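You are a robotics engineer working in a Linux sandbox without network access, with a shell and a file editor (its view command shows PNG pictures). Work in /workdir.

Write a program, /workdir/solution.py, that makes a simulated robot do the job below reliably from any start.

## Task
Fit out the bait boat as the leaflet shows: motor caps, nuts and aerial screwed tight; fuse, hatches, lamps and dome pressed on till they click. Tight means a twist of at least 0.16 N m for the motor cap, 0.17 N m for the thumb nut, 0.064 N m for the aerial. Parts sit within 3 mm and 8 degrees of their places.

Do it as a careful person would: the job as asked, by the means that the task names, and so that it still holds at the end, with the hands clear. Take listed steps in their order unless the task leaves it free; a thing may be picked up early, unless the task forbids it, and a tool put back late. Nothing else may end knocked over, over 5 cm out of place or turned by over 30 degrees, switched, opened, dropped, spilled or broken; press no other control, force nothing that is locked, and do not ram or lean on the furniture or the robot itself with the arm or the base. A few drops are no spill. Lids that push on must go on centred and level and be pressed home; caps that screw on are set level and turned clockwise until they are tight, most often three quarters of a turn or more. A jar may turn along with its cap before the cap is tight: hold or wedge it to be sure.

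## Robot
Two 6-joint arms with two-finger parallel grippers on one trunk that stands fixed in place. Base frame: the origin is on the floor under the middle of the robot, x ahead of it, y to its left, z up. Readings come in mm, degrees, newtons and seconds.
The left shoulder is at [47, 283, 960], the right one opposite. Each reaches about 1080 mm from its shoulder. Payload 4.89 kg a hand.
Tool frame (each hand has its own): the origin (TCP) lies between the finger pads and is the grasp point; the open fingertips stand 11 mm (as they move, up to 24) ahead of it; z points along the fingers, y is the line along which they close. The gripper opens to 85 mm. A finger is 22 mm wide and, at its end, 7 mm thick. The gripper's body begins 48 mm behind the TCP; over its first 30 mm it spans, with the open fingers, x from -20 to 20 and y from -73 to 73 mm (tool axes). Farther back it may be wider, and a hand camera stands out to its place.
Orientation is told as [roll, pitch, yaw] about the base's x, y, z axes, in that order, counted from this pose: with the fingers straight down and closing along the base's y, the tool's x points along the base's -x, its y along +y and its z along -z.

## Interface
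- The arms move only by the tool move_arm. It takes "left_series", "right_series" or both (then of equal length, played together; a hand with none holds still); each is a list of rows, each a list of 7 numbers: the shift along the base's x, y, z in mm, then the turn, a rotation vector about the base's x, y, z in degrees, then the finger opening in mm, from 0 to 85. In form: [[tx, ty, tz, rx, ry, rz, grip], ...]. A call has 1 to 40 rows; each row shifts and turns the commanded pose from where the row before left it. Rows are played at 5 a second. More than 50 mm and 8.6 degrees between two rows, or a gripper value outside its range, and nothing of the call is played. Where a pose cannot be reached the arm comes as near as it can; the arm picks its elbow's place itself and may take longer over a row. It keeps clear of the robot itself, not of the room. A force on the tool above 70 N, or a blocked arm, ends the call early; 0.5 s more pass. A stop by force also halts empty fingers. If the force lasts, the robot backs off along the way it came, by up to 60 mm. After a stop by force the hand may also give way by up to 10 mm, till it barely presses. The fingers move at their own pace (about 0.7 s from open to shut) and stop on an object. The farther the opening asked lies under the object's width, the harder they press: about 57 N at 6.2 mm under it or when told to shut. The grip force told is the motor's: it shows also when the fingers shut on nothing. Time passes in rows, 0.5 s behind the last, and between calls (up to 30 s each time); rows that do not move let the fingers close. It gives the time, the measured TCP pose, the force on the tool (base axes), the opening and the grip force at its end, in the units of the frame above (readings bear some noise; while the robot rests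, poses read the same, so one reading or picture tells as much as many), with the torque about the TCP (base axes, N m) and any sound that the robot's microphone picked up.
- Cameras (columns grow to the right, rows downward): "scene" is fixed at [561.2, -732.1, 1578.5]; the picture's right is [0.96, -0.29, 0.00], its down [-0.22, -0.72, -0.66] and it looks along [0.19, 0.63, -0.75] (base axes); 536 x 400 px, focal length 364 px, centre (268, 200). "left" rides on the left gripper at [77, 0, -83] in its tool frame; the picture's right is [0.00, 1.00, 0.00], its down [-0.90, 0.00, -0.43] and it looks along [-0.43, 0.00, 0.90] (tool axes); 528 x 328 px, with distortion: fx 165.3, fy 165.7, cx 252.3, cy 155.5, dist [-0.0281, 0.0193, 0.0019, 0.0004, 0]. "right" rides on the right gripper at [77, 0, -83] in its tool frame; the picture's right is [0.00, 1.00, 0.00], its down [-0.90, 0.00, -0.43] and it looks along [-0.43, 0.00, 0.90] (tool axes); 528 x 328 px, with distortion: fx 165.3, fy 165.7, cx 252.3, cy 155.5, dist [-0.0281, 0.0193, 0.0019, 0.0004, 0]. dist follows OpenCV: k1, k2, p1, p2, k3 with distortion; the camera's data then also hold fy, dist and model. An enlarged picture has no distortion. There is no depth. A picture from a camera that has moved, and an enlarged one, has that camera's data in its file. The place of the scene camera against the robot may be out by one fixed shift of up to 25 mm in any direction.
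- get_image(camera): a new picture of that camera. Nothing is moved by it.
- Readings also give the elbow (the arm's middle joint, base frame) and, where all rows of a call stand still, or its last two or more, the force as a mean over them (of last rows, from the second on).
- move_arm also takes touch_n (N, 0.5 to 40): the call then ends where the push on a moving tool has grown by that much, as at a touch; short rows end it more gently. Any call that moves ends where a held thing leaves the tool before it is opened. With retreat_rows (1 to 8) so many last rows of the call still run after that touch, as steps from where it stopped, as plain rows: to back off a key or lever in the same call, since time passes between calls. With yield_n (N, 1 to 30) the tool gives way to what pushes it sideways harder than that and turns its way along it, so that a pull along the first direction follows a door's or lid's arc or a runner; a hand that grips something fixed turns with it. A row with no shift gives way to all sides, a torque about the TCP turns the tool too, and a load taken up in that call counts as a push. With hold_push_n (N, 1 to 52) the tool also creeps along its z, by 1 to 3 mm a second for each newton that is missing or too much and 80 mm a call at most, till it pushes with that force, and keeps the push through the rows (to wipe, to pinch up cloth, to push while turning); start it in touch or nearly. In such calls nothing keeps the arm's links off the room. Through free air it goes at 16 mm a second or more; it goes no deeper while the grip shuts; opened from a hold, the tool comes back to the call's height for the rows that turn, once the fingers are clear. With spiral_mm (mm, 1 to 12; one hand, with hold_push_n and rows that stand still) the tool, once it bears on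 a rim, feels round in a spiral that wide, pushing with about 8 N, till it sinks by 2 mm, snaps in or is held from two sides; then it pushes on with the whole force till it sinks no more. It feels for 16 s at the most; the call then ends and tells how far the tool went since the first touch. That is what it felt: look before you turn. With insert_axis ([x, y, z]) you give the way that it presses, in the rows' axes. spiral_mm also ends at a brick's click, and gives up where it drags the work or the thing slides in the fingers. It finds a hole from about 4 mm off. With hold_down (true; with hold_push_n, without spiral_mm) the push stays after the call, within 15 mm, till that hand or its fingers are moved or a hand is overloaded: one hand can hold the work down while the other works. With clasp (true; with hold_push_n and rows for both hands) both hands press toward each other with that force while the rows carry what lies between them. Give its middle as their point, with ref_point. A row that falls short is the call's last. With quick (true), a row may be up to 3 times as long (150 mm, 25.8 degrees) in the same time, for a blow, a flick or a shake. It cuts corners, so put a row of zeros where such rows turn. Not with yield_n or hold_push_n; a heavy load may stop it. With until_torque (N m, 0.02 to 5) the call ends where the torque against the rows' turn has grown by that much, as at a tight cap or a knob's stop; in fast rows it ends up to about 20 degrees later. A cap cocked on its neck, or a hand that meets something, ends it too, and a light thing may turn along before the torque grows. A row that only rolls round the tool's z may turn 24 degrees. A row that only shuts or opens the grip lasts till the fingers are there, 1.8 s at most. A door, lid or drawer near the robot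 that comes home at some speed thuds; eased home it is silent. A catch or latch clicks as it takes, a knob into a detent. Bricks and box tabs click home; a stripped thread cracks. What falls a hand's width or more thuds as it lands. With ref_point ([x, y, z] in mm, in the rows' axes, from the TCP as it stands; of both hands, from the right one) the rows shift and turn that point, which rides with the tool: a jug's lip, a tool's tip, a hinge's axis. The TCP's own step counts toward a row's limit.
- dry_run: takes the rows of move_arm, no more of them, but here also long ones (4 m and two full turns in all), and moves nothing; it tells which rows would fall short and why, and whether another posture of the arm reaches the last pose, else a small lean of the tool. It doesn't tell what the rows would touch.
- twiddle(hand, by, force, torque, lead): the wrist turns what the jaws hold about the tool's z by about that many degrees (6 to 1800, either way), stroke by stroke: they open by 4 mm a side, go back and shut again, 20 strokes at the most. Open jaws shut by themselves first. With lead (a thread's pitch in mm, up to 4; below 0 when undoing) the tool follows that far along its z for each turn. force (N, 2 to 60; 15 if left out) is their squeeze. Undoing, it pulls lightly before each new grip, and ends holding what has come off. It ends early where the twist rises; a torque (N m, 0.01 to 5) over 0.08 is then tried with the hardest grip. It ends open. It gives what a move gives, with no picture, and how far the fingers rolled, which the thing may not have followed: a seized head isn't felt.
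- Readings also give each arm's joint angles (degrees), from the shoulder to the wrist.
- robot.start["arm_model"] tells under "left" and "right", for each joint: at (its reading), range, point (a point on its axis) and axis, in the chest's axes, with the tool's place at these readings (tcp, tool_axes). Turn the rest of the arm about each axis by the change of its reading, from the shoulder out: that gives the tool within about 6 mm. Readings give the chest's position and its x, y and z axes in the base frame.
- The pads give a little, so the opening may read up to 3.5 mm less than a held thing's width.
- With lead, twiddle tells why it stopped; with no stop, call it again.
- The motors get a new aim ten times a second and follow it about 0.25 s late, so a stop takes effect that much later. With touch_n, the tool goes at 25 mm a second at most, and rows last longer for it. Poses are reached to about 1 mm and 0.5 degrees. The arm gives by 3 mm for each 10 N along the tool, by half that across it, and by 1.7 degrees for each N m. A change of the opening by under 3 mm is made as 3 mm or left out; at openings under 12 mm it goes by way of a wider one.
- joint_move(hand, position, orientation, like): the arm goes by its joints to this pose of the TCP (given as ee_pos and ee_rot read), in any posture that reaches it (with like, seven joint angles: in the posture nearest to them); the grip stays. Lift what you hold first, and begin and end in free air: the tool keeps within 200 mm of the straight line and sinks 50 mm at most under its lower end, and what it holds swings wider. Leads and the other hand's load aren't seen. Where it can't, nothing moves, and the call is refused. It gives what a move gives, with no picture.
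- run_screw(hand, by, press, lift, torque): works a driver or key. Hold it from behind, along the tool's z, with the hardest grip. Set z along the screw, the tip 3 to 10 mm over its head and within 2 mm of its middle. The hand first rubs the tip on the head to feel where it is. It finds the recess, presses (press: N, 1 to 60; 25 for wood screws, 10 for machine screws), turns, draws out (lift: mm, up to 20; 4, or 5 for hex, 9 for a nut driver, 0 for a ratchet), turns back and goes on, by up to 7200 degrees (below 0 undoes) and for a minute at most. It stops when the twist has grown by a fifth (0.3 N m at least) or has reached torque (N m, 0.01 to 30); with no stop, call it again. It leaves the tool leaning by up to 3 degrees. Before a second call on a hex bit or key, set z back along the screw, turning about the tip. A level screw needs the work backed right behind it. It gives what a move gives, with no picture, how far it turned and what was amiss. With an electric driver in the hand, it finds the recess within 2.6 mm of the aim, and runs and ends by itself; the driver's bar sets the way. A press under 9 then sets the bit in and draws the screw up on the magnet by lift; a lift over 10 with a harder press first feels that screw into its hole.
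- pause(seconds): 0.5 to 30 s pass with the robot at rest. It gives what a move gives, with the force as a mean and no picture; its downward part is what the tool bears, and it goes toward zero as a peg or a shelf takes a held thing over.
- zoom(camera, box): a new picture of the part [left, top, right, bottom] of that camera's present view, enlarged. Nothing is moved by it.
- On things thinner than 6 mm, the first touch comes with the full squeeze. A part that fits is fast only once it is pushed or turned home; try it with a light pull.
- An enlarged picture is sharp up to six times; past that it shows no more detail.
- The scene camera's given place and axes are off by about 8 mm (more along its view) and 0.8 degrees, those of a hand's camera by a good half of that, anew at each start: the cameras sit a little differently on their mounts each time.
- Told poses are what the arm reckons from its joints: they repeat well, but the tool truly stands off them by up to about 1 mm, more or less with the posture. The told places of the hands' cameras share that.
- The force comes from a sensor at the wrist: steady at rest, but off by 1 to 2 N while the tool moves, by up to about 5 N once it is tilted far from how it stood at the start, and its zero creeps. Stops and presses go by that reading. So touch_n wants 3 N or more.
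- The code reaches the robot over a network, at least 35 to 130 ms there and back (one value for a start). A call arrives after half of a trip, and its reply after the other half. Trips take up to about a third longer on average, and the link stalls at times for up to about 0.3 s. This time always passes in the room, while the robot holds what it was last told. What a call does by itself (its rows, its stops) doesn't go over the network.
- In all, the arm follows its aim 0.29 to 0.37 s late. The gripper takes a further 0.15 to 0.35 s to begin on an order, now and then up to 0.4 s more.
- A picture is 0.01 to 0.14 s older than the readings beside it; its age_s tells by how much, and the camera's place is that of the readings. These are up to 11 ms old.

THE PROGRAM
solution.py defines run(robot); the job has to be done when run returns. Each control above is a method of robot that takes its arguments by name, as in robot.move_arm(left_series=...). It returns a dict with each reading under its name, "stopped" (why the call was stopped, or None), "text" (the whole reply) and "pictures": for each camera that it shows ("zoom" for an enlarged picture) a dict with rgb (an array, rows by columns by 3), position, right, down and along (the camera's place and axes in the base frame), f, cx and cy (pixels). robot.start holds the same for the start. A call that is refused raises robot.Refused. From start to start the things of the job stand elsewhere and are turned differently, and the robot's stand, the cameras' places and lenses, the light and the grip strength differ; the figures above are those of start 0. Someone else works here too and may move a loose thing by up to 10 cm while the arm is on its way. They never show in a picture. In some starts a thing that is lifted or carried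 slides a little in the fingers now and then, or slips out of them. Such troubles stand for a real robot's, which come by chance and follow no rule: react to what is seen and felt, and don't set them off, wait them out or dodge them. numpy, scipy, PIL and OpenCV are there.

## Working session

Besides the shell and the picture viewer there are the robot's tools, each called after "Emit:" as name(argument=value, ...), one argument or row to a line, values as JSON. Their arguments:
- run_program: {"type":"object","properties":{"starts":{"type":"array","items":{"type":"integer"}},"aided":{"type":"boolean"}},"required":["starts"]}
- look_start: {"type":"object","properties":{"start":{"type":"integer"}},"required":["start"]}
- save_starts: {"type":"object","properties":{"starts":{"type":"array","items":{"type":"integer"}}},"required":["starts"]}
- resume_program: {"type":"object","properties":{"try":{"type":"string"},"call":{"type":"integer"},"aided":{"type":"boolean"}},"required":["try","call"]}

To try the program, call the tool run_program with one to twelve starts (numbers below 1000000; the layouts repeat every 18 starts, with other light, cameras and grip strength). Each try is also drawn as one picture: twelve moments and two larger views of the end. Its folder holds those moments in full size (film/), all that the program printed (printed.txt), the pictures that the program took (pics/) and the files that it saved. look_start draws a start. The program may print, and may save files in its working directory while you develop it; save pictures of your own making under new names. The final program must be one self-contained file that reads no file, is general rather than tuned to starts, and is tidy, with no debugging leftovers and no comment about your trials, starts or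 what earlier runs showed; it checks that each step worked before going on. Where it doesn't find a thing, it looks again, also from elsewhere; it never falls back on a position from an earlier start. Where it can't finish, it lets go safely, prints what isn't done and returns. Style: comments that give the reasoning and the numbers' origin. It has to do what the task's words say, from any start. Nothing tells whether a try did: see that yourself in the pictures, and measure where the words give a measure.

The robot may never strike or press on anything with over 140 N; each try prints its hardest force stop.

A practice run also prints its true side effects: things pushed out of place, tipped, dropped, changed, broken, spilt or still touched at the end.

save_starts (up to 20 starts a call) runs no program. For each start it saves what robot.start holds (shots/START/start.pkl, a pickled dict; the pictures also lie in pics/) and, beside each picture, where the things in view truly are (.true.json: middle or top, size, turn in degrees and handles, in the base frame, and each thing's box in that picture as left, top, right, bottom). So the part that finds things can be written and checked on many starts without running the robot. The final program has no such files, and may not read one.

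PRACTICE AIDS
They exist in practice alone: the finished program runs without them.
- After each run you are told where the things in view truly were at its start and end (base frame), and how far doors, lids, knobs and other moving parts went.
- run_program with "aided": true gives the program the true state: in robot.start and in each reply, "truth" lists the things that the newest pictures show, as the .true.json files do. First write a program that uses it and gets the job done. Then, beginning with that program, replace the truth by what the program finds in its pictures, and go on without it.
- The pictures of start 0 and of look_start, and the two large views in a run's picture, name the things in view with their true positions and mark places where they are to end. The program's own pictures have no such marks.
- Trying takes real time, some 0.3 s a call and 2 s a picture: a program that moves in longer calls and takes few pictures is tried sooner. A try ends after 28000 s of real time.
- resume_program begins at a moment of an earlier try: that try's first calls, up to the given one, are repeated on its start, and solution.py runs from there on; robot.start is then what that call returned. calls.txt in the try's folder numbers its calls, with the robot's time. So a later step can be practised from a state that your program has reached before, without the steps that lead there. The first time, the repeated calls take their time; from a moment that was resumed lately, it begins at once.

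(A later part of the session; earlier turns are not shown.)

```bash
cd /workdir && cat src/d_find.py
```

```text
# ----------------------------------------------------------------------------------------------
# Finding things by colour and silhouette.
# ----------------------------------------------------------------------------------------------
# Light and colour cast differ, so colours are told against the bench's wood in the same picture:
# the logarithms of brightness, of red over green and of blue over green, each with its spread.
COLOURS = {
    "wood": [((0, 0, 0), (0.16, 0.035, 0.05)), ((-0.45, 0, 0), (0.3, 0.04, 0.06))],  # lit, shaded
    "olive": [((-0.3, -0.2, -0.07), (0.35, 0.045, 0.1))],
    "black": [((-0.8, -0.16, 0.2), (0.42, 0.06, 0.09))],
    "grey": [((-0.05, -0.15, 0.24), (0.33, 0.05, 0.06))],
    "white": [((0.62, -0.17, 0.23), (0.2, 0.035, 0.05))],
    "cream": [((0.47, -0.11, 0.1), (0.22, 0.035, 0.05))],
    "pine": [((0.38, -0.02, 0), (0.14, 0.035, 0.05))],
    "brass": [((-0.4, 0.1, -0.55), (0.4, 0.07, 0.17)), ((0.4, 0.03, -0.35), (0.25, 0.08, 0.2))],  # dull, in glare
    "yellow": [((-0.4, 0.04, -0.87), (0.33, 0.06, 0.28))],
    "orange": [((-0.13, 0.46, -0.7), (0.25, 0.1, 0.25)), ((0.45, 0.2, -0.05), (0.25, 0.1, 0.15))],
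    "red": [((-0.4, 0.95, 0.12), (0.3, 0.27, 0.12))],
    "green": [((-0.4, -1.05, -0.5), (0.3, 0.28, 0.16))],
    "blue": [((-0.4, -0.48, 0.76), (0.37, 0.14, 0.13))],
}
COLOUR_NAMES = list(COLOURS)


def colour_values(rgb):
    r, g, b = np.moveaxis(np.log(rgb + 10), -1, 0)  # the 10 tames the grain of dark pixels
    return np.stack([(r + g + b) / 3, r - g, b - g], -1)


def wood_colour(rgb):
    """The colour values of the brown pixels, or None if they are too few to be the bench."""
    red, green, blue = np.moveaxis(rgb, -1, 0)
    brown = (red > 1.08 * green) & (red > 1.4 * blue) & (red < 2.4 * blue)
    return np.median(colour_values(rgb[brown]), 0) if brown.mean() > 0.2 else None


def paint(view, solids, T, canvas, values, corner=(0, 0)):
    """Fill the solids' silhouettes with these values, the higher over the lower."""
    in_camera = inv(view.camera) @ T
    for i in np.argsort([apply(T, solid.points)[:, 2].max() for solid in solids], kind="stable"):
        seen = before_camera(apply(in_camera, solids[i].points))
        if len(seen) > 2:
            shape = cv2.convexHull(np.round((view.pixels(seen) - corner) * 8).astype(np.int32))
            cv2.fillConvexPoly(canvas, shape, values[i], shift=3)


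class Plan(View):
    """A picture redrawn as if its camera looked straight down, with cell mm to a pixel at a level.

    For each colour it holds evidence from -1 to 1, which is 0 where the picture shows nothing.
    """

    def __init__(self, view, middle, reach, level, cell):
        steps = np.arange(-reach, reach, cell)
        x, y = np.meshgrid(middle[0] + steps, middle[1] - steps)
        seen = apply(inv(view.camera), np.stack([x, y, np.full_like(x, level)], -1))
        pixels = view.pixels(seen).astype(np.float32)
        blur = 0.4 * cell * view.f / np.linalg.norm(view.eye - [*middle[:2], level])
        rgb = cv2.remap(cv2.GaussianBlur(view.rgb, (0, 0), blur), pixels, None, cv2.INTER_LINEAR)
        centre = np.array([view.eye[0] - x[0, 0], y[0, 0] - view.eye[1]]) / cell
        super().__init__(rgb, pose(view.eye) @ rx(180), (view.eye[2] - level) / cell, centre)
        self.cell = cell
        free = np.ones(view.rgb.shape[:2], np.float32)
        for solids, in_camera in view.in_the_way:
            paint(view, solids, view.camera @ in_camera, free, [0] * len(solids))
        self.known = cv2.remap(free, pixels, None, cv2.INTER_NEAREST) * (seen[..., 2] > 20)
        values = colour_values(rgb) - view.wood
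        likely = np.array([sum(np.exp(-0.5 * (((values - mean) / spread) ** 2).sum(-1)) for mean, spread in shades)
                           for shades in COLOURS.values()])
        rival = np.array([likely[1:].max(0)] + [likely[0]] * (len(likely) - 1))  # wood against all, all against wood
        self.colours = (2 * likely / (likely + rival + 0.02) - 1).astype(np.float32)

    def blank(self, solids, T):
        """Take what these solids cover as explained."""
        paint(self, solids, T, self.known, [0] * len(solids))

    def evidence(self, colour, window=np.s_[:, :]):
        return self.colours[COLOUR_NAMES.index(colour)][window] * self.known[window]

    def shows(self, kind, T):
        """The share of the thing at T that lies in the picture, with nothing known in the way."""
        pixels = self.project(apply(T, kind.skin))
        column, row = np.clip(pixels, 0, self.size - 1).astype(int).T
        return float(np.mean(self.known[row, column] * self.inside(pixels)))

    def guesses(self, kind, rests, level, ground):
        """The best pose of the kind, with its score, at each of the largest patches of its colour."""
        blur = np.median(kind.size) / 4 / self.cell
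        patches = cv2.GaussianBlur(np.maximum(self.evidence(kind.colour), 0), (0, 0), blur)
        # The floor beside the bench is grey and the grass green: a patch counts only with ground near it.
        on_ground = cv2.erode((self.evidence(ground) > 0).astype(np.uint8), np.ones((3, 3)))
        patches *= cv2.distanceTransform(1 - on_ground, cv2.DIST_L2, 3) * self.cell < 12 + np.median(kind.size) / 2
        found = []
        for _ in range(2 * kind.count + 4):
            row, column = np.unravel_index(patches.argmax(), patches.shape)
            if patches[row, column] < 0.06:
                break
            cv2.circle(patches, (int(column), int(row)), int(0.5 * kind.size.max() / self.cell + 2 * blur), 0, -1)
            at = self.on_level((column, row), level + kind.size.min() / 2)
            found += [max((self.match(kind, kind.resting(rest, at, level, turn), ground, 8 + 0.45 * kind.size.max())
                           for turn in kind.turns(rest)), key=first) for rest in rests]
        return found

    def match(self, kind, T, ground, slack=0):
        """How well (1 at best) the thing shows at T, shifted by up to slack mm; and the best pose.

        Its silhouette should have its colours and not the ground's, and a halo round it the ground's.
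        """
        pixels = np.clip(self.project(apply(T, kind.points)), -self.size, 2 * self.size)
        corner = np.floor(pixels.min(0)).astype(int) - 5
        width, height = np.ceil(pixels.max(0)).astype(int) + 6 - corner
        n = int(slack / self.cell)
        low, high = corner - n, corner + [width, height] + n
        (x0, y0), (x1, y1) = np.clip(low, 0, self.size), np.clip(high, 0, self.size)
        labels = np.zeros((height, width), np.uint8)
        names = list(dict.fromkeys(solid.colour for solid in kind.solids))
        paint(self, kind.solids, T, labels, [1 + names.index(solid.colour) for solid in kind.solids], corner)
        if x1 <= x0 or y1 <= y0 or not labels.any():
            return 0.0, T
        body = (labels > 0).astype(np.float32)
        halo = cv2.dilate(body, np.ones((7, 7))) - cv2.dilate(body, np.ones((3, 3)))
        coloured = {name: (labels == k + 1).astype(np.float32) for k, name in enumerate(names) if name}
        area = sum(part.sum() for part in coloured.values()) + 1e-6
        weights = {name: 0.4 * part / area for name, part in coloured.items()}
        weights[ground] = weights.get(ground, 0) + 0.35 * halo / (halo.sum() + 1e-6) - 0.25 * body / body.sum()
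        score = 0
        for name, weight in weights.items():
            seen = np.zeros((high - low)[::-1], np.float32)
            seen[y0 - low[1]:y1 - low[1], x0 - low[0]:x1 - low[0]] = self.evidence(name, np.s_[y0:y1, x0:x1])
            score = score + cv2.matchTemplate(seen, weight.astype(np.float32), cv2.TM_CCORR)
        row, column = np.unravel_index(score.argmax(), score.shape)
        scale = (self.eye[2] - apply(T, kind.middle)[2]) / self.f
        return float(score.max()), shifted(T, [scale * (column - n), scale * (n - row), 0])


def support(plans, kind, T, ground):
    """The thing's score at T over all the plans that show some of it."""
    showing = [(plan, share) for plan in plans if (share := plan.shows(kind, T)) > 0.3]
    return sum(plan.match(kind, T, ground, 3)[0] for plan, _ in showing) / max(1, sum(share for _, share in showing))


def guess_hull(view, middle, level):
    """The hull's rough pose, with its score."""
    plan = Plan(view, middle, 550, level, 5)
    return max((plan.match(HULL, pose((*middle[:2], level), (0, 0, turn)), "wood", 300)
                for turn in range(0, 360, 5)), key=first)


def guess_leaflet(views, hull, level):
    """The pose behind the hull at which the sheet is bright in the views, and the bench round it is not."""
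    across, up = (g.ravel() for g in np.meshgrid(np.linspace(-200, 200, 11), (12, 60, 150, 250)))
    sheet = apply(ry(30), np.c_[0 * up, across, up])
    beside = apply(ry(30), [(0, y, z) for y in (-227, 227) for z in (15, 40, 70, 100, 150, 200)])
    points = np.vstack([sheet, beside, [(-15, y, 0) for y in np.linspace(-200, 200, 22)]])
    signs = np.where(np.arange(len(points)) < len(sheet), 1, -1)
    poses = np.array([pose((hull[0, 3] + x, hull[1, 3] + y, level), (0, 0, turn))
                      for x in range(130, 480, 10) for y in range(-300, 301, 15) for turn in range(-30, 31, 3)])
    spots = carried(poses, points)
    score = 0
    for view in views:
        values = colour_values(view.rgb) - view.wood
        paper = ((values[..., 0] > 0.2) & (values[..., 2] > 0.12)).astype(np.float32)
        paper = cv2.morphologyEx(paper, cv2.MORPH_CLOSE, np.ones((15, 15))) * 2 - 1
        pixels = view.project(spots)
        column, row = np.moveaxis(np.clip(pixels, 0, view.size - 1).astype(int), -1, 0)
        score = score + (paper[row, column] * view.inside(pixels)) @ signs
    return poses[score.argmax()]


def nudged(T, about, x):
    """T, turned about a point by the rotation vector x[3:] and shifted by x[:3], in base axes."""
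    return pose(about + x[:3], x[3:]) @ pose(-about) @ T


class Bench:
    """What is known to lie on the bench and on the hull."""

    def __init__(self, hull):
        self.hull = Thing(HULL, hull)
        self.things = [self.hull]
        self.level = hull[2, 3] - DECK_HEIGHT
        self.extent = np.zeros((0, 2))  # points on which things have stood

    def loose(self, kind):
        return [thing for thing in self.things if thing.kind is kind and thing.seat is None]

    def missing(self, kind):
        return kind.count - sum(thing.kind is kind for thing in self.things)

    def move_hull(self, T):
        self.hull.pose = T
        for thing in self.things:
            if thing.seat is not None:
                thing.pose = T @ thing.seat

    def settle(self, views, kind, T, spread=(4, 4, 0, 0, 0, 8), reaches=(8, 5, 3, 2, 2), itself=None):
        """Lay the kind's outline on the views' edges.  Returns its pose and the share that lies on them."""
        middle = apply(T, kind.middle)
        near = [thing for thing in self.things if thing is not itself
                and np.linalg.norm(thing.middle - middle) < 80 + (thing.kind.size.max() + kind.size.max()) / 2]
        views = [view for view in views if view.inside(view.project(apply(T, kind.skin))).any()]
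        screens = [view.in_the_way + [(thing.kind.solids, inv(view.camera) @ thing.pose) for thing in near]
                   for view in views]
        x, _, share = fit(lambda x: [(view, kind.solids, inv(view.camera) @ nudged(T, middle, x), hiding)
                                     for view, hiding in zip(views, screens)],
                          np.zeros(6), np.maximum(spread, 1e-3), reaches)
        return nudged(T, middle, x), share

    def locate_hull(self, views, but=None):
        """The hull stands loose, so it is measured anew, with what is fitted to it, before each use."""
        hull = self.hull.pose
        fitted = [(HULL.solids, np.eye(4))] + [(thing.kind.solids, thing.seat) for thing in self.things
                                               if thing.seat is not None and thing is not but]
        hiding = fitted + ([(but.kind.solids, but.seat)] if but else [])

        def scene(x):
            items = []
            for view in views:
                T = inv(view.camera) @ hull @ pose(x[:3], (0, 0, x[3]))
                screens = view.in_the_way + [(solids, T @ seat) for solids, seat in hiding]
                items += [(view, solids, T @ seat, screens) for solids, seat in fitted]
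            return items

        best, share = np.zeros(4), 0
        for x, y, turn in itertools.product((0, -7, 7), (0, -7, 7), (0, -3, 3)):
            found, _, good = fit(scene, (x, y, 0, turn), (3, 3, 1, 1.5), (9, 6, 4, 3, 2, 2))
            if good > share + 0.03:
                best, share = found, good
            if share > 0.65:
                break
        note("hull", best, round(share, 2), (x, y, turn))  #D
        if share > 0.45:
            self.move_hull(hull @ pose(best[:3], (0, 0, best[3])))

    def review(self, view, wanted=None):
        """Correct the places of the loose things that the view shows well, and forget those that are gone."""
        plan = self.plans([view], self.level, but=self.things)[0]
        for thing in [thing for thing in self.things if thing.kind in KIT and thing.seat is None]:
            others = [other for other in self.things if other is not thing]
            if thing is wanted or self.unhidden(view, thing, others) * plan.shows(thing.kind, thing.pose) > 0.85:
                standing = thing.kind.is_round and abs(thing.pose[2, 2]) > 0.9
                T, share = self.settle([view], thing.kind, thing.pose, (4, 4, 0, 0, 0, 0 if standing else 8),
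                                       (14, 9, 6, 4, 3, 2, 2), itself=thing)
                score = support([plan], thing.kind, T, "wood")
                note("review", thing.kind.name, (T - thing.pose)[:2, 3], round(share, 2), round(score, 2))  #D
                if share > 0.55:
                    thing.pose = T
                elif thing is wanted or score < 0.1:
                    self.things.remove(thing)

    @staticmethod
    def unhidden(view, thing, others):
        """The share of the thing that none of the others hides."""
        points = apply(thing.pose, thing.kind.skin[::5])
        hidden = np.zeros(len(points), bool)
        for other in others:
            for solid in other.kind.solids:
                hidden |= solid.hides(apply(inv(other.pose), view.eye), apply(inv(other.pose), points))
        return 1 - hidden.mean()

    def plans(self, views, level, but=()):
        plans = [Plan(view, view.on_level(view.size / 2, level), 1.2 * (view.eye[2] - level), level + 12,
                      np.clip((view.eye[2] - level) / 165, 1.2, 2.5)) for view in views]
        for plan, thing in itertools.product(plans, self.things):
            if thing not in but:
                plan.blank(thing.kind.solids, thing.pose)
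        return plans

    def find(self, views, plans, kind, rests, level, ground):
        """Add as many of the kind as are missing and show in the views."""
        guesses = sorted((guess for plan in plans for guess in plan.guesses(kind, rests, level, ground)),
                         key=first, reverse=True)
        tried = []
        for score, T in guesses[:8 * kind.count + 4 * len(rests)]:
            if score > 0.15 and not any(np.abs(T - other)[:3, 3].max() < 5 and T[2, :3] @ other[2, :3] > 0.9
                                        for other, _ in tried):
                tried.append(self.settle(views, kind, T))
        while self.missing(kind) > 0:
            rated = [(support(plans, kind, T, ground) * share ** 2, share, T) for T, share in tried if share > 0.6]
            if not rated or max(rated, key=first)[0] < 0.1:
                break
            note("found", kind.name, sorted((round(a, 2), round(b, 2)) for a, b, _ in rated)[::-1][:3])  #D
            thing = Thing(kind, max(rated, key=first)[2])
            self.things.append(thing)
            tried = [(T, share) for T, share in tried if np.linalg.norm(apply(T, kind.middle) - thing.middle) > 20]
            for plan in plans:
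                plan.blank(kind.solids, thing.pose)

    def find_aerial_on_block(self, views):
        """It stands 25 mm from the middle of the block, toward either end."""
        for stand in self.loose(BLOCK):
            T, share = max((self.settle(views, AERIAL, stand.pose @ pose((x, 0, 16)), (3, 3, 0, 0, 0, 0))
                            for x in (-25, 25)), key=lambda found: found[1])
            note("aerial on block", round(share, 2))  #D
            if share > 0.55:
                self.things.append(Thing(AERIAL, T))

    def search(self, views, fallen):
        """Look through the views for all that is missing; what has fallen may lie any way, or on the deck."""
        plans = self.plans(views, self.level)
        for kind in KIT:
            if kind is AERIAL and self.missing(kind):
                self.find_aerial_on_block(views)
            if self.missing(kind):
                self.find(views, plans, kind, kind.rests if fallen else kind.rests[:1], self.level, "wood")
        points = np.vstack([apply(thing.pose, thing.kind.points) for thing in self.things])
        self.extent = np.vstack([self.extent, points[points[:, 2] < self.level + 10, :2]])
```

```bash
cd /workdir && cat src/e_plan.py src/f_hand.py
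```

```text
# ----------------------------------------------------------------------------------------------
# Planning: where the hand has room, how to take a part, and by which way it gets to its seat.
# ----------------------------------------------------------------------------------------------
class Relief:
    """The height of whatever stands on the bench, on a 2 mm grid."""

    CELL = 2.0

    def __init__(self, bench, but=None):
        self.level = bench.level
        self.corner = bench.hull.pose[:2, 3] - [600, 900]
        self.height = np.full((600, 900), bench.level, np.float32)
        for thing in bench.things:
            for solid in thing.kind.solids:
                if thing is not but and not solid.flat:
                    self.add(solid, thing.pose)
        # The same with everything 2, 4 and 10 mm wider: for the fingers, the rest of the hand, and travel.
        self.near, self.mid, self.wide = (cv2.dilate(self.height, cv2.getStructuringElement(cv2.MORPH_ELLIPSE, (n, n)))
                                          for n in (3, 5, 11))

    def cells(self, points):
        cells = np.round((points[..., :2] - self.corner) / self.CELL).astype(int)
        return np.moveaxis(np.clip(cells, 0, np.array(self.height.shape) - 1), -1, 0)

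    def add(self, solid, T):
        i, j = self.cells(apply(T, solid.points))
        window = np.s_[i.min():i.max() + 1, j.min():j.max() + 1]
        spots = np.moveaxis(np.mgrid[window], 0, -1) * self.CELL + self.corner
        planes = solid.planes @ inv(T)
        rise = np.where(np.abs(planes[:, 2]) < 1e-3, 1e-3, planes[:, 2])
        z = -(spots @ planes[:, :2].T + planes[:, 3]) / rise
        top, bottom = z[..., rise > 0].min(-1), z[..., rise < 0].max(-1)
        self.height[window] = np.maximum(self.height[window], np.where(top >= bottom, top, 0))

    def gap(self, points, heights):
        """The least height of the points over the relief, for each set of points."""
        i, j = self.cells(points)
        return (points[..., 2] - heights[i, j]).min(-1)

    def arm_gap(self, hand, tools):
        """The same for the wrist's and forearm's joints, as balls of 58 mm."""
        ball = 58 * np.array([unit(d) for d in itertools.product((-1, 0, 1), (-1, 0, 1), (-1, 0)) if any(d)])
        return self.gap((Posture(hand, tools).joints[:, :, None] + ball).reshape(len(tools), -1, 3), self.wide)

    def room(self, hand, tools, opening):
        """By how much the hand could sink from these poses; fingers may come nearer to things than the rest."""
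        fingers, rest = hand_points(round(min(opening, 85)))
        return np.minimum.reduce([self.gap(carried(tools, fingers), self.near) - 0.4,
                                  self.gap(carried(tools, rest), self.mid) - 2,
                                  self.arm_gap(hand, tools) - 10])

    def headroom(self, hand, tools, points):
        """The room for travel, which stays 60 mm over the bench in case something was moved there unseen."""
        spots = carried(tools, points)
        return min(self.gap(spots, self.wide).min(), spots[..., 2].min() - self.level - 60,
                   self.arm_gap(hand, tools).min() - 10)

    def ease(self, hand, tools, width, stroke=0):
        """What it costs to hold that width at each tool pose and turn it by a stroke; infinite if it can't be."""
        cost = np.full(len(tools), np.inf)
        posture = Posture(hand, tools)
        can = posture.reaches(6)
        for turn, opening in [(0, width + 9), (0, width), *((a, width + 9) for a in range(15, stroke + 1, 15))]:
            if can.any():
                turned = tools[can] @ rz(turn)
                can[can] = Posture(hand, turned).easy & (self.room(hand, turned, opening) >= 0)
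        if can.any():
            leaning = np.degrees(np.arccos(np.clip(-tools[can, 2, 2], -1, 1)))
            cost[can] = ((leaning / 25) ** 2 + leaning / 30 + np.maximum(30 - posture.spare[can], 0) / 20
                         + np.maximum(np.abs(posture.roll[can]) - 120, 0) / 100
                         + 0.7 * (self.room(hand, tools[can], width + 16) < 0)
                         + 0.3 * (self.room(hand, tools[can], width + 26) < 0)
                         + 0.7 * (self.gap(carried(tools[can], hand_points(round(width))[1]), self.wide) < 8))
        return cost


Bite = collections.namedtuple("Bite", "tool width cost")  # the tool's pose in the part's frame
Move = collections.namedtuple("Move", "cost hand bite pick target to_seat")  # pick: the tool's pose; target: the part's


def footing(kind, T):
    """For a part that rests at T: its upward direction, and the lowest level that the pads may reach along it."""
    up = T[2, :3].round(3)
    return tuple(up), round((kind.points @ up).min() + 1.5, 1)


def seat_footing(kind):
    return (0, 0, 1), kind.floor


@functools.lru_cache(None)
def bites(kind, *footings):
    """The ways to take the part that suit all these footings: within 60 degrees of straight down, and as
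    deep as they allow."""
    found = []
    ups = np.array([up for up, _ in footings], float)
    for (axis, middle, size), angle in itertools.product(kind.pinches, range(0, 360, 15)):
        closing, width = np.eye(3)[axis], size[axis]
        along = pose(turn=angle * closing)[:3, :3] @ np.eye(3)[axis - 1]
        across = np.cross(closing, along)
        if np.abs(ups @ closing).max() > 0.15 or (ups @ along).max() > -0.45:
            continue
        offsets = np.arange(-40, 40.1, 0.5) + across @ middle
        tips = offsets[:, None] * across + (closing @ middle) * closing
        # The part may enter 34 mm between the pads; a thin rod goes on between the links.
        within = np.abs(kind.skin @ across - offsets[:, None]) < 21
        depths = np.where(within, kind.skin @ along, np.inf).min(1) + (34 if width > 12 else 74)
        for up, (_, floor) in zip(ups, footings):
            corner = 11 * abs(across @ up) + (width / 2 + 7) * abs(closing @ up)
            depths = np.minimum(depths, (tips @ up - corner - floor) / -(along @ up))
        steps = [[0] if k == axis else (np.arange(round(size[k])) + 0.5) - round(size[k]) / 2 for k in range(3)]
        face = np.array(list(itertools.product(*steps))) + middle  # one point to the square millimetre
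        behind = depths[:, None] - face @ along
        under = (np.abs(face @ across - offsets[:, None]) < 11) & (behind > 0) & (behind < 36)
        area = under.sum(1)
        centres = under @ face / np.maximum(area, 1)[:, None]
        lever = np.linalg.norm(np.cross(centres - middle, ups[-1]), axis=1)
        hold = np.minimum(np.sqrt(area), 16) - 0.3 * lever - 0.05 * np.abs(centres @ across - offsets)
        k = hold.argmax()
        if np.sqrt(area[k]) > 4.5:
            tool = pose(tips[k] + (depths[k] - fingertip(width)) * along)
            tool[:3, :3] = np.c_[across, closing, along]
            found += [Bite(tool @ rz(turn), width, 0.4 * max(11 - hold[k], 0)) for turn in (0, 180)]
    return found


@functools.lru_cache(None)
def rough_bites(kind, rest_footing):
    """Grips from all sides, leaning any way and off the middle, for a part that lies too close to something
    or too far off.  The pads aren't square to it, so they only serve to move it to a better spot."""
    up, floor = np.array(rest_footing[0]), rest_footing[1]
    flat = np.linalg.svd([up])[2]
    level = pose()
    level[:3, :3] = np.c_[flat[1], np.cross(unit(up), flat[1]), unit(up)]
    middle = np.array(kind.pinches[0][1])
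    leans = [UPRIGHT] + [rz(a) @ ry(by) @ rz(-a) for by in (10, 20, 28, 36) for a in range(0, 360, 30)]
    found = []
    for leaning, turn, offset in itertools.product(leans, range(0, 360, 15), (0, -7, 7)):
        tool = shifted(level @ leaning @ rz(turn) @ FINGERS_DOWN, middle)
        x, y, z = apply(inv(tool), kind.skin).T
        between = y[(np.abs(x - offset) < 21) & (z < 8)]
        width = np.ceil(np.ptp(between) / 3) * 3
        # The tips go 4 mm past the middle; where the floor forbids that, they must at least come level with it.
        tool = tool @ pose((offset, (between.min() + between.max()) / 2, 4 - fingertip(min(width, 85))))
        tips = apply(tool, [(x, y, fingertip(min(width, 85))) for x in (-11, 11) for y in (-width / 2 - 7, width / 2 + 7)])
        short = max(floor - 0.5 - (tips @ up).min(), 0) / -(tool[:3, 2] @ up)
        if width < 72 and short < 4.5:
            tool = tool @ pose((0, 0, -short))
            askew = min(abs(width - size[axis]) for axis, _, size in kind.pinches)
            found.append(Bite(tool, width, 5 + askew / 3 + abs(offset) / 7 + short / 2 + 8 * abs(tool[:3, 1] @ up)))
    return found


class Planner:
    """Chooses the hand and the grip that take one thing to its seat."""

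    def __init__(self, bench, thing, seat):
        self.bench, self.thing, self.kind = bench, thing, thing.kind
        self.relief = Relief(bench, but=thing)
        self.seats = bench.hull.pose @ seat @ self.kind.spins

    def alike(self, T):
        """A round part that stands on an end can be taken from any side."""
        return T @ self.kind.spins if self.kind.is_round and abs(T[2, 2]) > 0.9 else T[None]

    def at_seat(self, hand, bite):
        """The cost of each turn of the seat.  The camera should be inboard, where it sees much of the hull."""
        tools = self.seats @ bite.tool
        upright = bite.tool[2, 2] < -0.99
        cost = self.relief.ease(hand, tools, bite.width, 60 if self.kind.tight and upright else 0)
        eyes = (tools @ CAMERA_IN_TOOL)[:, :2, 3]
        return (cost + np.linalg.norm(eyes - self.bench.hull.pose[:2, 3], axis=1) / 300
                + (2 if self.kind.tight and not upright else 0))

    def pickings(self, hand, target_footing):
        """Each bite with which the hand can take the thing, with its cost and the tool's pose."""
        for bite in bites(self.kind, footing(self.kind, self.thing.pose), target_footing):
            tools = self.alike(self.thing.pose) @ bite.tool
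            cost = self.relief.ease(hand, tools, bite.width) + bite.cost
            if np.isfinite(cost.min()):
                yield bite, cost.min(), tools[cost.argmin()]

    def rough_pickings(self, hand):
        """The same for the few easiest of the rough bites."""
        found = []
        choice = sorted(rough_bites(self.kind, footing(self.kind, self.thing.pose)), key=lambda bite: bite.width)
        for width, group in itertools.groupby(choice, lambda bite: bite.width):
            group = list(group)
            tools = self.thing.pose @ np.array([bite.tool for bite in group])
            cost = self.relief.ease(hand, tools, width) + [bite.cost for bite in group]
            found += [(group[k], cost[k], tools[k]) for k in np.argsort(cost)[:3] if np.isfinite(cost[k])]
        return sorted(found, key=lambda picking: picking[1])[:5]

    def direct(self, hand):
        for bite, cost, pick in self.pickings(hand, seat_footing(self.kind)):
            seat_cost = self.at_seat(hand, bite)
            if np.isfinite(seat_cost.min()):
                yield Move(cost + seat_cost.min(), hand, bite, pick, self.seats[seat_cost.argmin()], True)

    def free_poses(self, rest):
        """Poses (spots, turns) on the bench and which are free.  All that lies between things is bench."""
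        hull = self.bench.hull.pose[:2, 3]
        edges = ConvexHull(self.bench.extent).equations
        spots = [hull + (x, y) for x in (-190, -165, -140, -90, -30, 30, 90, 150) for y in range(-420, 421, 35)]
        poses = np.array([[self.kind.resting(rest, spot, self.bench.level, turn) for turn in range(0, 360, 30)]
                          for spot in spots])
        lying = apply(poses[0, 0], self.kind.skin)
        margin = np.vstack([lying * (1, 1, 0) + (dx, dy, self.bench.level) for dx, dy in
                            ((10, 0), (-10, 0), (0, 10), (0, -10))])[::3]
        points = carried(poses.reshape(-1, 4, 4), apply(inv(poses[0, 0]), margin))
        free = ((self.relief.gap(points, self.relief.mid) > -1)
                & ((points[..., :2] @ edges[:, :2].T + edges[:, 2]).max((1, 2)) < 8)).reshape(poses.shape[:2])
        return poses[free.any(1)], free[free.any(1)]

    def by_bench(self, rest, rough=False):
        """The best move to a spot on the bench from which either hand can take the part on to its seat."""
        poses, free = self.free_poses(rest)
        if not free.any():
            return
        lying, rest_footing = poses[free], footing(self.kind, rest)
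        onward = np.full(len(lying), np.inf)
        for hand, bite in itertools.product(SIDE, bites(self.kind, rest_footing, seat_footing(self.kind))):
            seat_cost = self.at_seat(hand, bite).min() + bite.cost
            if seat_cost < onward.max():
                onward = np.minimum(onward, self.relief.ease(hand, lying @ bite.tool, bite.width) + seat_cost)
        cost = np.full(free.shape, np.inf)
        cost[free] = onward
        if len(self.alike(rest)) > 1:
            cost[:] = cost.min(1, keepdims=True)
        # With no way on from anywhere, a spot near the seat is at least a step toward it.
        onward = np.minimum(cost[free], 30) + np.linalg.norm(lying[:, :3, 3] - self.seats[0, :3, 3], axis=1) / 500
        for hand in SIDE:
            for bite, pick_cost, pick in self.rough_pickings(hand) if rough else self.pickings(hand, rest_footing):
                cost = pick_cost + self.relief.ease(hand, lying @ bite.tool, bite.width) + onward + 3
                if np.isfinite(cost.min()):
                    yield Move(cost.min(), hand, bite, pick, lying[cost.argmin()], False)

    def best(self, at_work):
        """The easiest move, or None.  It is a little easier to go on with the hand that is at work."""
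        def rating(move):
            return move.cost + (move.hand != at_work)

        moves = [move for hand in SIDE for move in self.direct(hand)]
        for rest in self.kind.rests:
            if abs(rest[2, 2] + 1) > 0.1 and min(map(rating, moves), default=np.inf) > 17:
                moves += self.by_bench(rest)
        if min(map(rating, moves), default=np.inf) > 22:
            as_it_lies = self.thing.pose.copy()
            as_it_lies[:3, 3] = 0
            moves += self.by_bench(as_it_lies, rough=True)
        return min(moves, key=rating, default=None)


def screw_grip(bench, thing, at_work):
    """The upright grip on a part on its thread that allows the longest stroke: (cost, hand, tool, width, stroke)."""
    relief, kind = Relief(bench, but=thing), thing.kind
    bite = min(bites(kind, seat_footing(kind)), key=lambda bite: bite.tool[2, 2])
    tools = thing.pose @ kind.spins @ bite.tool
    grips = []
    for hand, stroke in itertools.product(SIDE, range(30, 121, 15)):
        cost = relief.ease(hand, tools, bite.width, stroke) + 600 / stroke + 2 * (hand != at_work)
        grips.append((cost.min(), hand, tools[cost.argmin()], bite.width, stroke))
    return min(grips, key=first)


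def viewpoint(hand, target, distance, yaw, slant=5, lowest=0):
    """A tool pose in reach, no lower than that, from which the camera has the target ahead of the fingers."""
    wishes = list(itertools.product(range(-180, 180, 15), range(-30, 36, 5)))
    tools = []
    for turn, tilt in wishes:
        axes = rz(yaw + turn) @ ry(9.5 - tilt) @ FINGERS_DOWN
        sight = (axes @ ry(-9.5))[:3, 2]  # through the middle of the picture's part above the fingers
        tools.append(shifted(axes, target - distance * sight - (axes @ CAMERA_IN_TOOL)[:3, 3]))
    tools = np.array(tools)
    cost = np.array([abs(turn) / 40 + ((tilt - slant) / 12) ** 2 for turn, tilt in wishes])
    cost[~Posture(hand, tools).reaches(8) | (tools[:, 2, 3] < lowest)] = np.inf
    return tools[cost.argmin()] if np.isfinite(cost.min()) else None


# ----------------------------------------------------------------------------------------------
# One arm with its gripper and camera.
# ----------------------------------------------------------------------------------------------
FOCAL, CENTRE, FRAME = 165.0, np.array([252.0, 155.0]), np.array([528, 328])  # of the hand cameras
AHEAD = (102, 0, 402, 186)  # the part of their view that the fingers leave free
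AT_PADS = (150, 140, 370, 277)
WIDE = (52, 0, 452, 248)


class Trouble(Exception):
    """A step went wrong; it is begun again from a new look."""


class Hand:
    def __init__(self, robot, name):
        self.robot, self.name = robot, name
        self.reply = robot.start
        self.aim = self.pose  # the commanded pose, which rows count from
        self.asked = min(self.opening, 85.0)
        self.mount = np.eye(4)  # from the told pose of the camera to its true one
        self.wood = None
        self.load, self.held, self.width = None, None, None  # the kind in the fingers, its pose in the tool's frame
        self.heard = ""
        self.park = pose((420, 480 * SIDE[name], 1120)) @ FINGERS_DOWN

    def reading(self, name):
        return np.array(self.reply[f"{self.name}_{name}"], float)

    @property
    def pose(self):
        roll, pitch, yaw = self.reading("ee_rot")
        return pose(self.reading("ee_pos")) @ rz(yaw) @ ry(pitch) @ rx(roll) @ FINGERS_DOWN

    @property
    def opening(self):
        return float(self.reading("grip_width"))

    @property
    def points(self):
        load = [apply(self.held, self.load.skin)] if self.load else []
        return np.vstack([*hand_points(round(self.opening)), *load])

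    def take_in(self, reply):
        self.reply = reply
        self.remarks = [ln for ln in reply["text"].splitlines() if not ln.startswith(("time", "left_", "right_", "chest", "left joints", "right joints"))]  #D
        dev_clock(reply)  #D
        self.heard += " ".join(line for line in reply["text"].splitlines() if line.startswith("heard"))

    def check_load(self):
        if self.load and ("left the tool" in (self.reply["stopped"] or "") or self.opening < self.width - 4.5):
            name, self.load = self.load.name, None
            raise Trouble(f"the {name} slipped out of the fingers")

    def play(self, poses, **options):
        """Go through these poses.  Returns whether the last one was reached."""
        for k in range(0, len(poses), 40):
            part = list(poses[k:k + 40])
            rows = [[*map(float, B[:3, 3] - A[:3, 3]), *map(float, turn_between(A, B)), float(self.asked)]
                    for A, B in zip([self.aim] + part, part)]
            self.take_in(self.robot.move_arm(**{self.name + "_series": rows}, **options))
            cut_short = bool(self.reply["stopped"]) or "out of reach" in self.reply["text"]
            # A stop or a push leaves the commanded pose elsewhere; count from where the tool is.
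            astray = np.linalg.norm((self.pose - part[-1])[:3, 3]) > 2
            self.aim = self.pose if cut_short or astray or "hold_push_n" in options else part[-1]
            self.check_load()
            if cut_short:
                return False
        return True

    def line(self, A, B, stride=45.0, swing=8.0):
        """Poses from A to B, at most stride mm and swing degrees apart."""
        rolls = Posture(self.name, np.array([A, B])).roll
        turn = abs(rolls[1] - rolls[0]) + np.degrees(np.arccos(min(A[:3, 2] @ B[:3, 2], 1)))
        steps = int(max(np.linalg.norm(B[:3, 3] - A[:3, 3]) / stride, turn / swing)) + 1
        while True:
            poses = drawn_in(self.name, blend(self.name, A, B, steps))
            if all(np.linalg.norm(turn_between(P, Q)) < 1.05 * swing and np.linalg.norm((Q - P)[:3, 3]) < stride + 4
                   for P, Q in zip(poses, poses[1:])) and np.linalg.norm(turn_between(A, poses[0])) < 1.05 * swing:
                return list(poses)
            steps += 1

    def go(self, goal, stride=42.0, **options):
        return self.play(self.line(self.aim, goal, stride), **options)

    def rise(self, by):
        return self.go(shifted(self.aim, by * UP))

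    def feel_down(self, goal, start, end, touch):
        """Come down the vertical through the goal, from start to end mm over it, till a touch.

        The arm keeps its small offset from the commanded pose on such a way, so counting from
        the measured pose takes that offset out.  Returns whether it touched.
        """
        self.aim = self.pose
        heights = np.linspace(start, end, int((start - end) / 3.5) + 2)
        way = self.line(self.aim, shifted(goal, start * UP), 5) + [shifted(goal, z * UP) for z in heights[1:]]
        return not self.play(way, touch_n=touch)

    def push(self, force, **options):
        """Press straight down with that force.  The arm gives twice as much along the tool as across it,
        so a leaning tool is driven partly along itself."""
        along = self.pose[:3, 2]
        axis = unit(along * -along[2] - UP)
        self.play([self.aim] * 6, hold_push_n=force, insert_axis=list(map(float, axis)), **options)

    def twist(self, stroke, torque, lead):
        """One clockwise stroke on what stands between the open fingers.  Returns why it stopped, if it did."""
        self.take_in(self.robot.twiddle(hand=self.name, by=stroke, force=25, torque=torque, lead=lead))
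        self.aim, self.asked = self.pose, min(self.opening, 85.0)
        return self.reply["stopped"]

    def grip(self, opening):
        self.asked = float(np.clip(opening, 0, 85))
        self.play([self.aim])

    def let_go(self):
        self.load = None
        self.grip(self.width + 9)

    def box_round(self, points, margin=14):
        """The part of the camera's view that holds these points."""
        seen = apply(inv(self.pose @ CAMERA_IN_TOOL @ self.mount), points)
        pixels = CENTRE + FOCAL * seen[:, :2] / np.maximum(seen[:, 2:], 20)
        size = FRAME * np.clip(((np.ptp(pixels, axis=0) + 2 * margin) / FRAME).max(), 1 / 6, 0.8)
        corner = np.clip((pixels.min(0) + pixels.max(0) - size) / 2, 0, FRAME - size)
        return (*corner, *(corner + size))

    def picture(self, box):
        reply = self.robot.zoom(camera=self.name, box=[int(round(b)) for b in box])
        self.truth = reply.get("truth")  #D
        data = reply["pictures"]["zoom"]
        view = View(data["rgb"].astype(np.float32), None, data["f"], np.array([data["cx"], data["cy"]]) - 0.5)
        view.told = pose(data["position"])
        view.told[:3, :3] = Rotation.from_matrix(np.c_[data["right"], data["down"], data["along"]]).as_matrix()
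        view.tool, view.opening = self.pose, round(self.opening, 1)
        wood = wood_colour(view.rgb)
        view.wood = self.wood = self.wood if wood is None else wood
        self.place_camera(view)
        keep(self, view)  #D
        return view

    def place_camera(self, view):
        view.camera = view.told @ self.mount
        tool = inv(view.camera) @ view.tool
        view.in_the_way = [(fingers_as_seen(view.opening), tool)]
        if self.load:
            view.in_the_way.append((self.load.solids, tool @ self.held))
```

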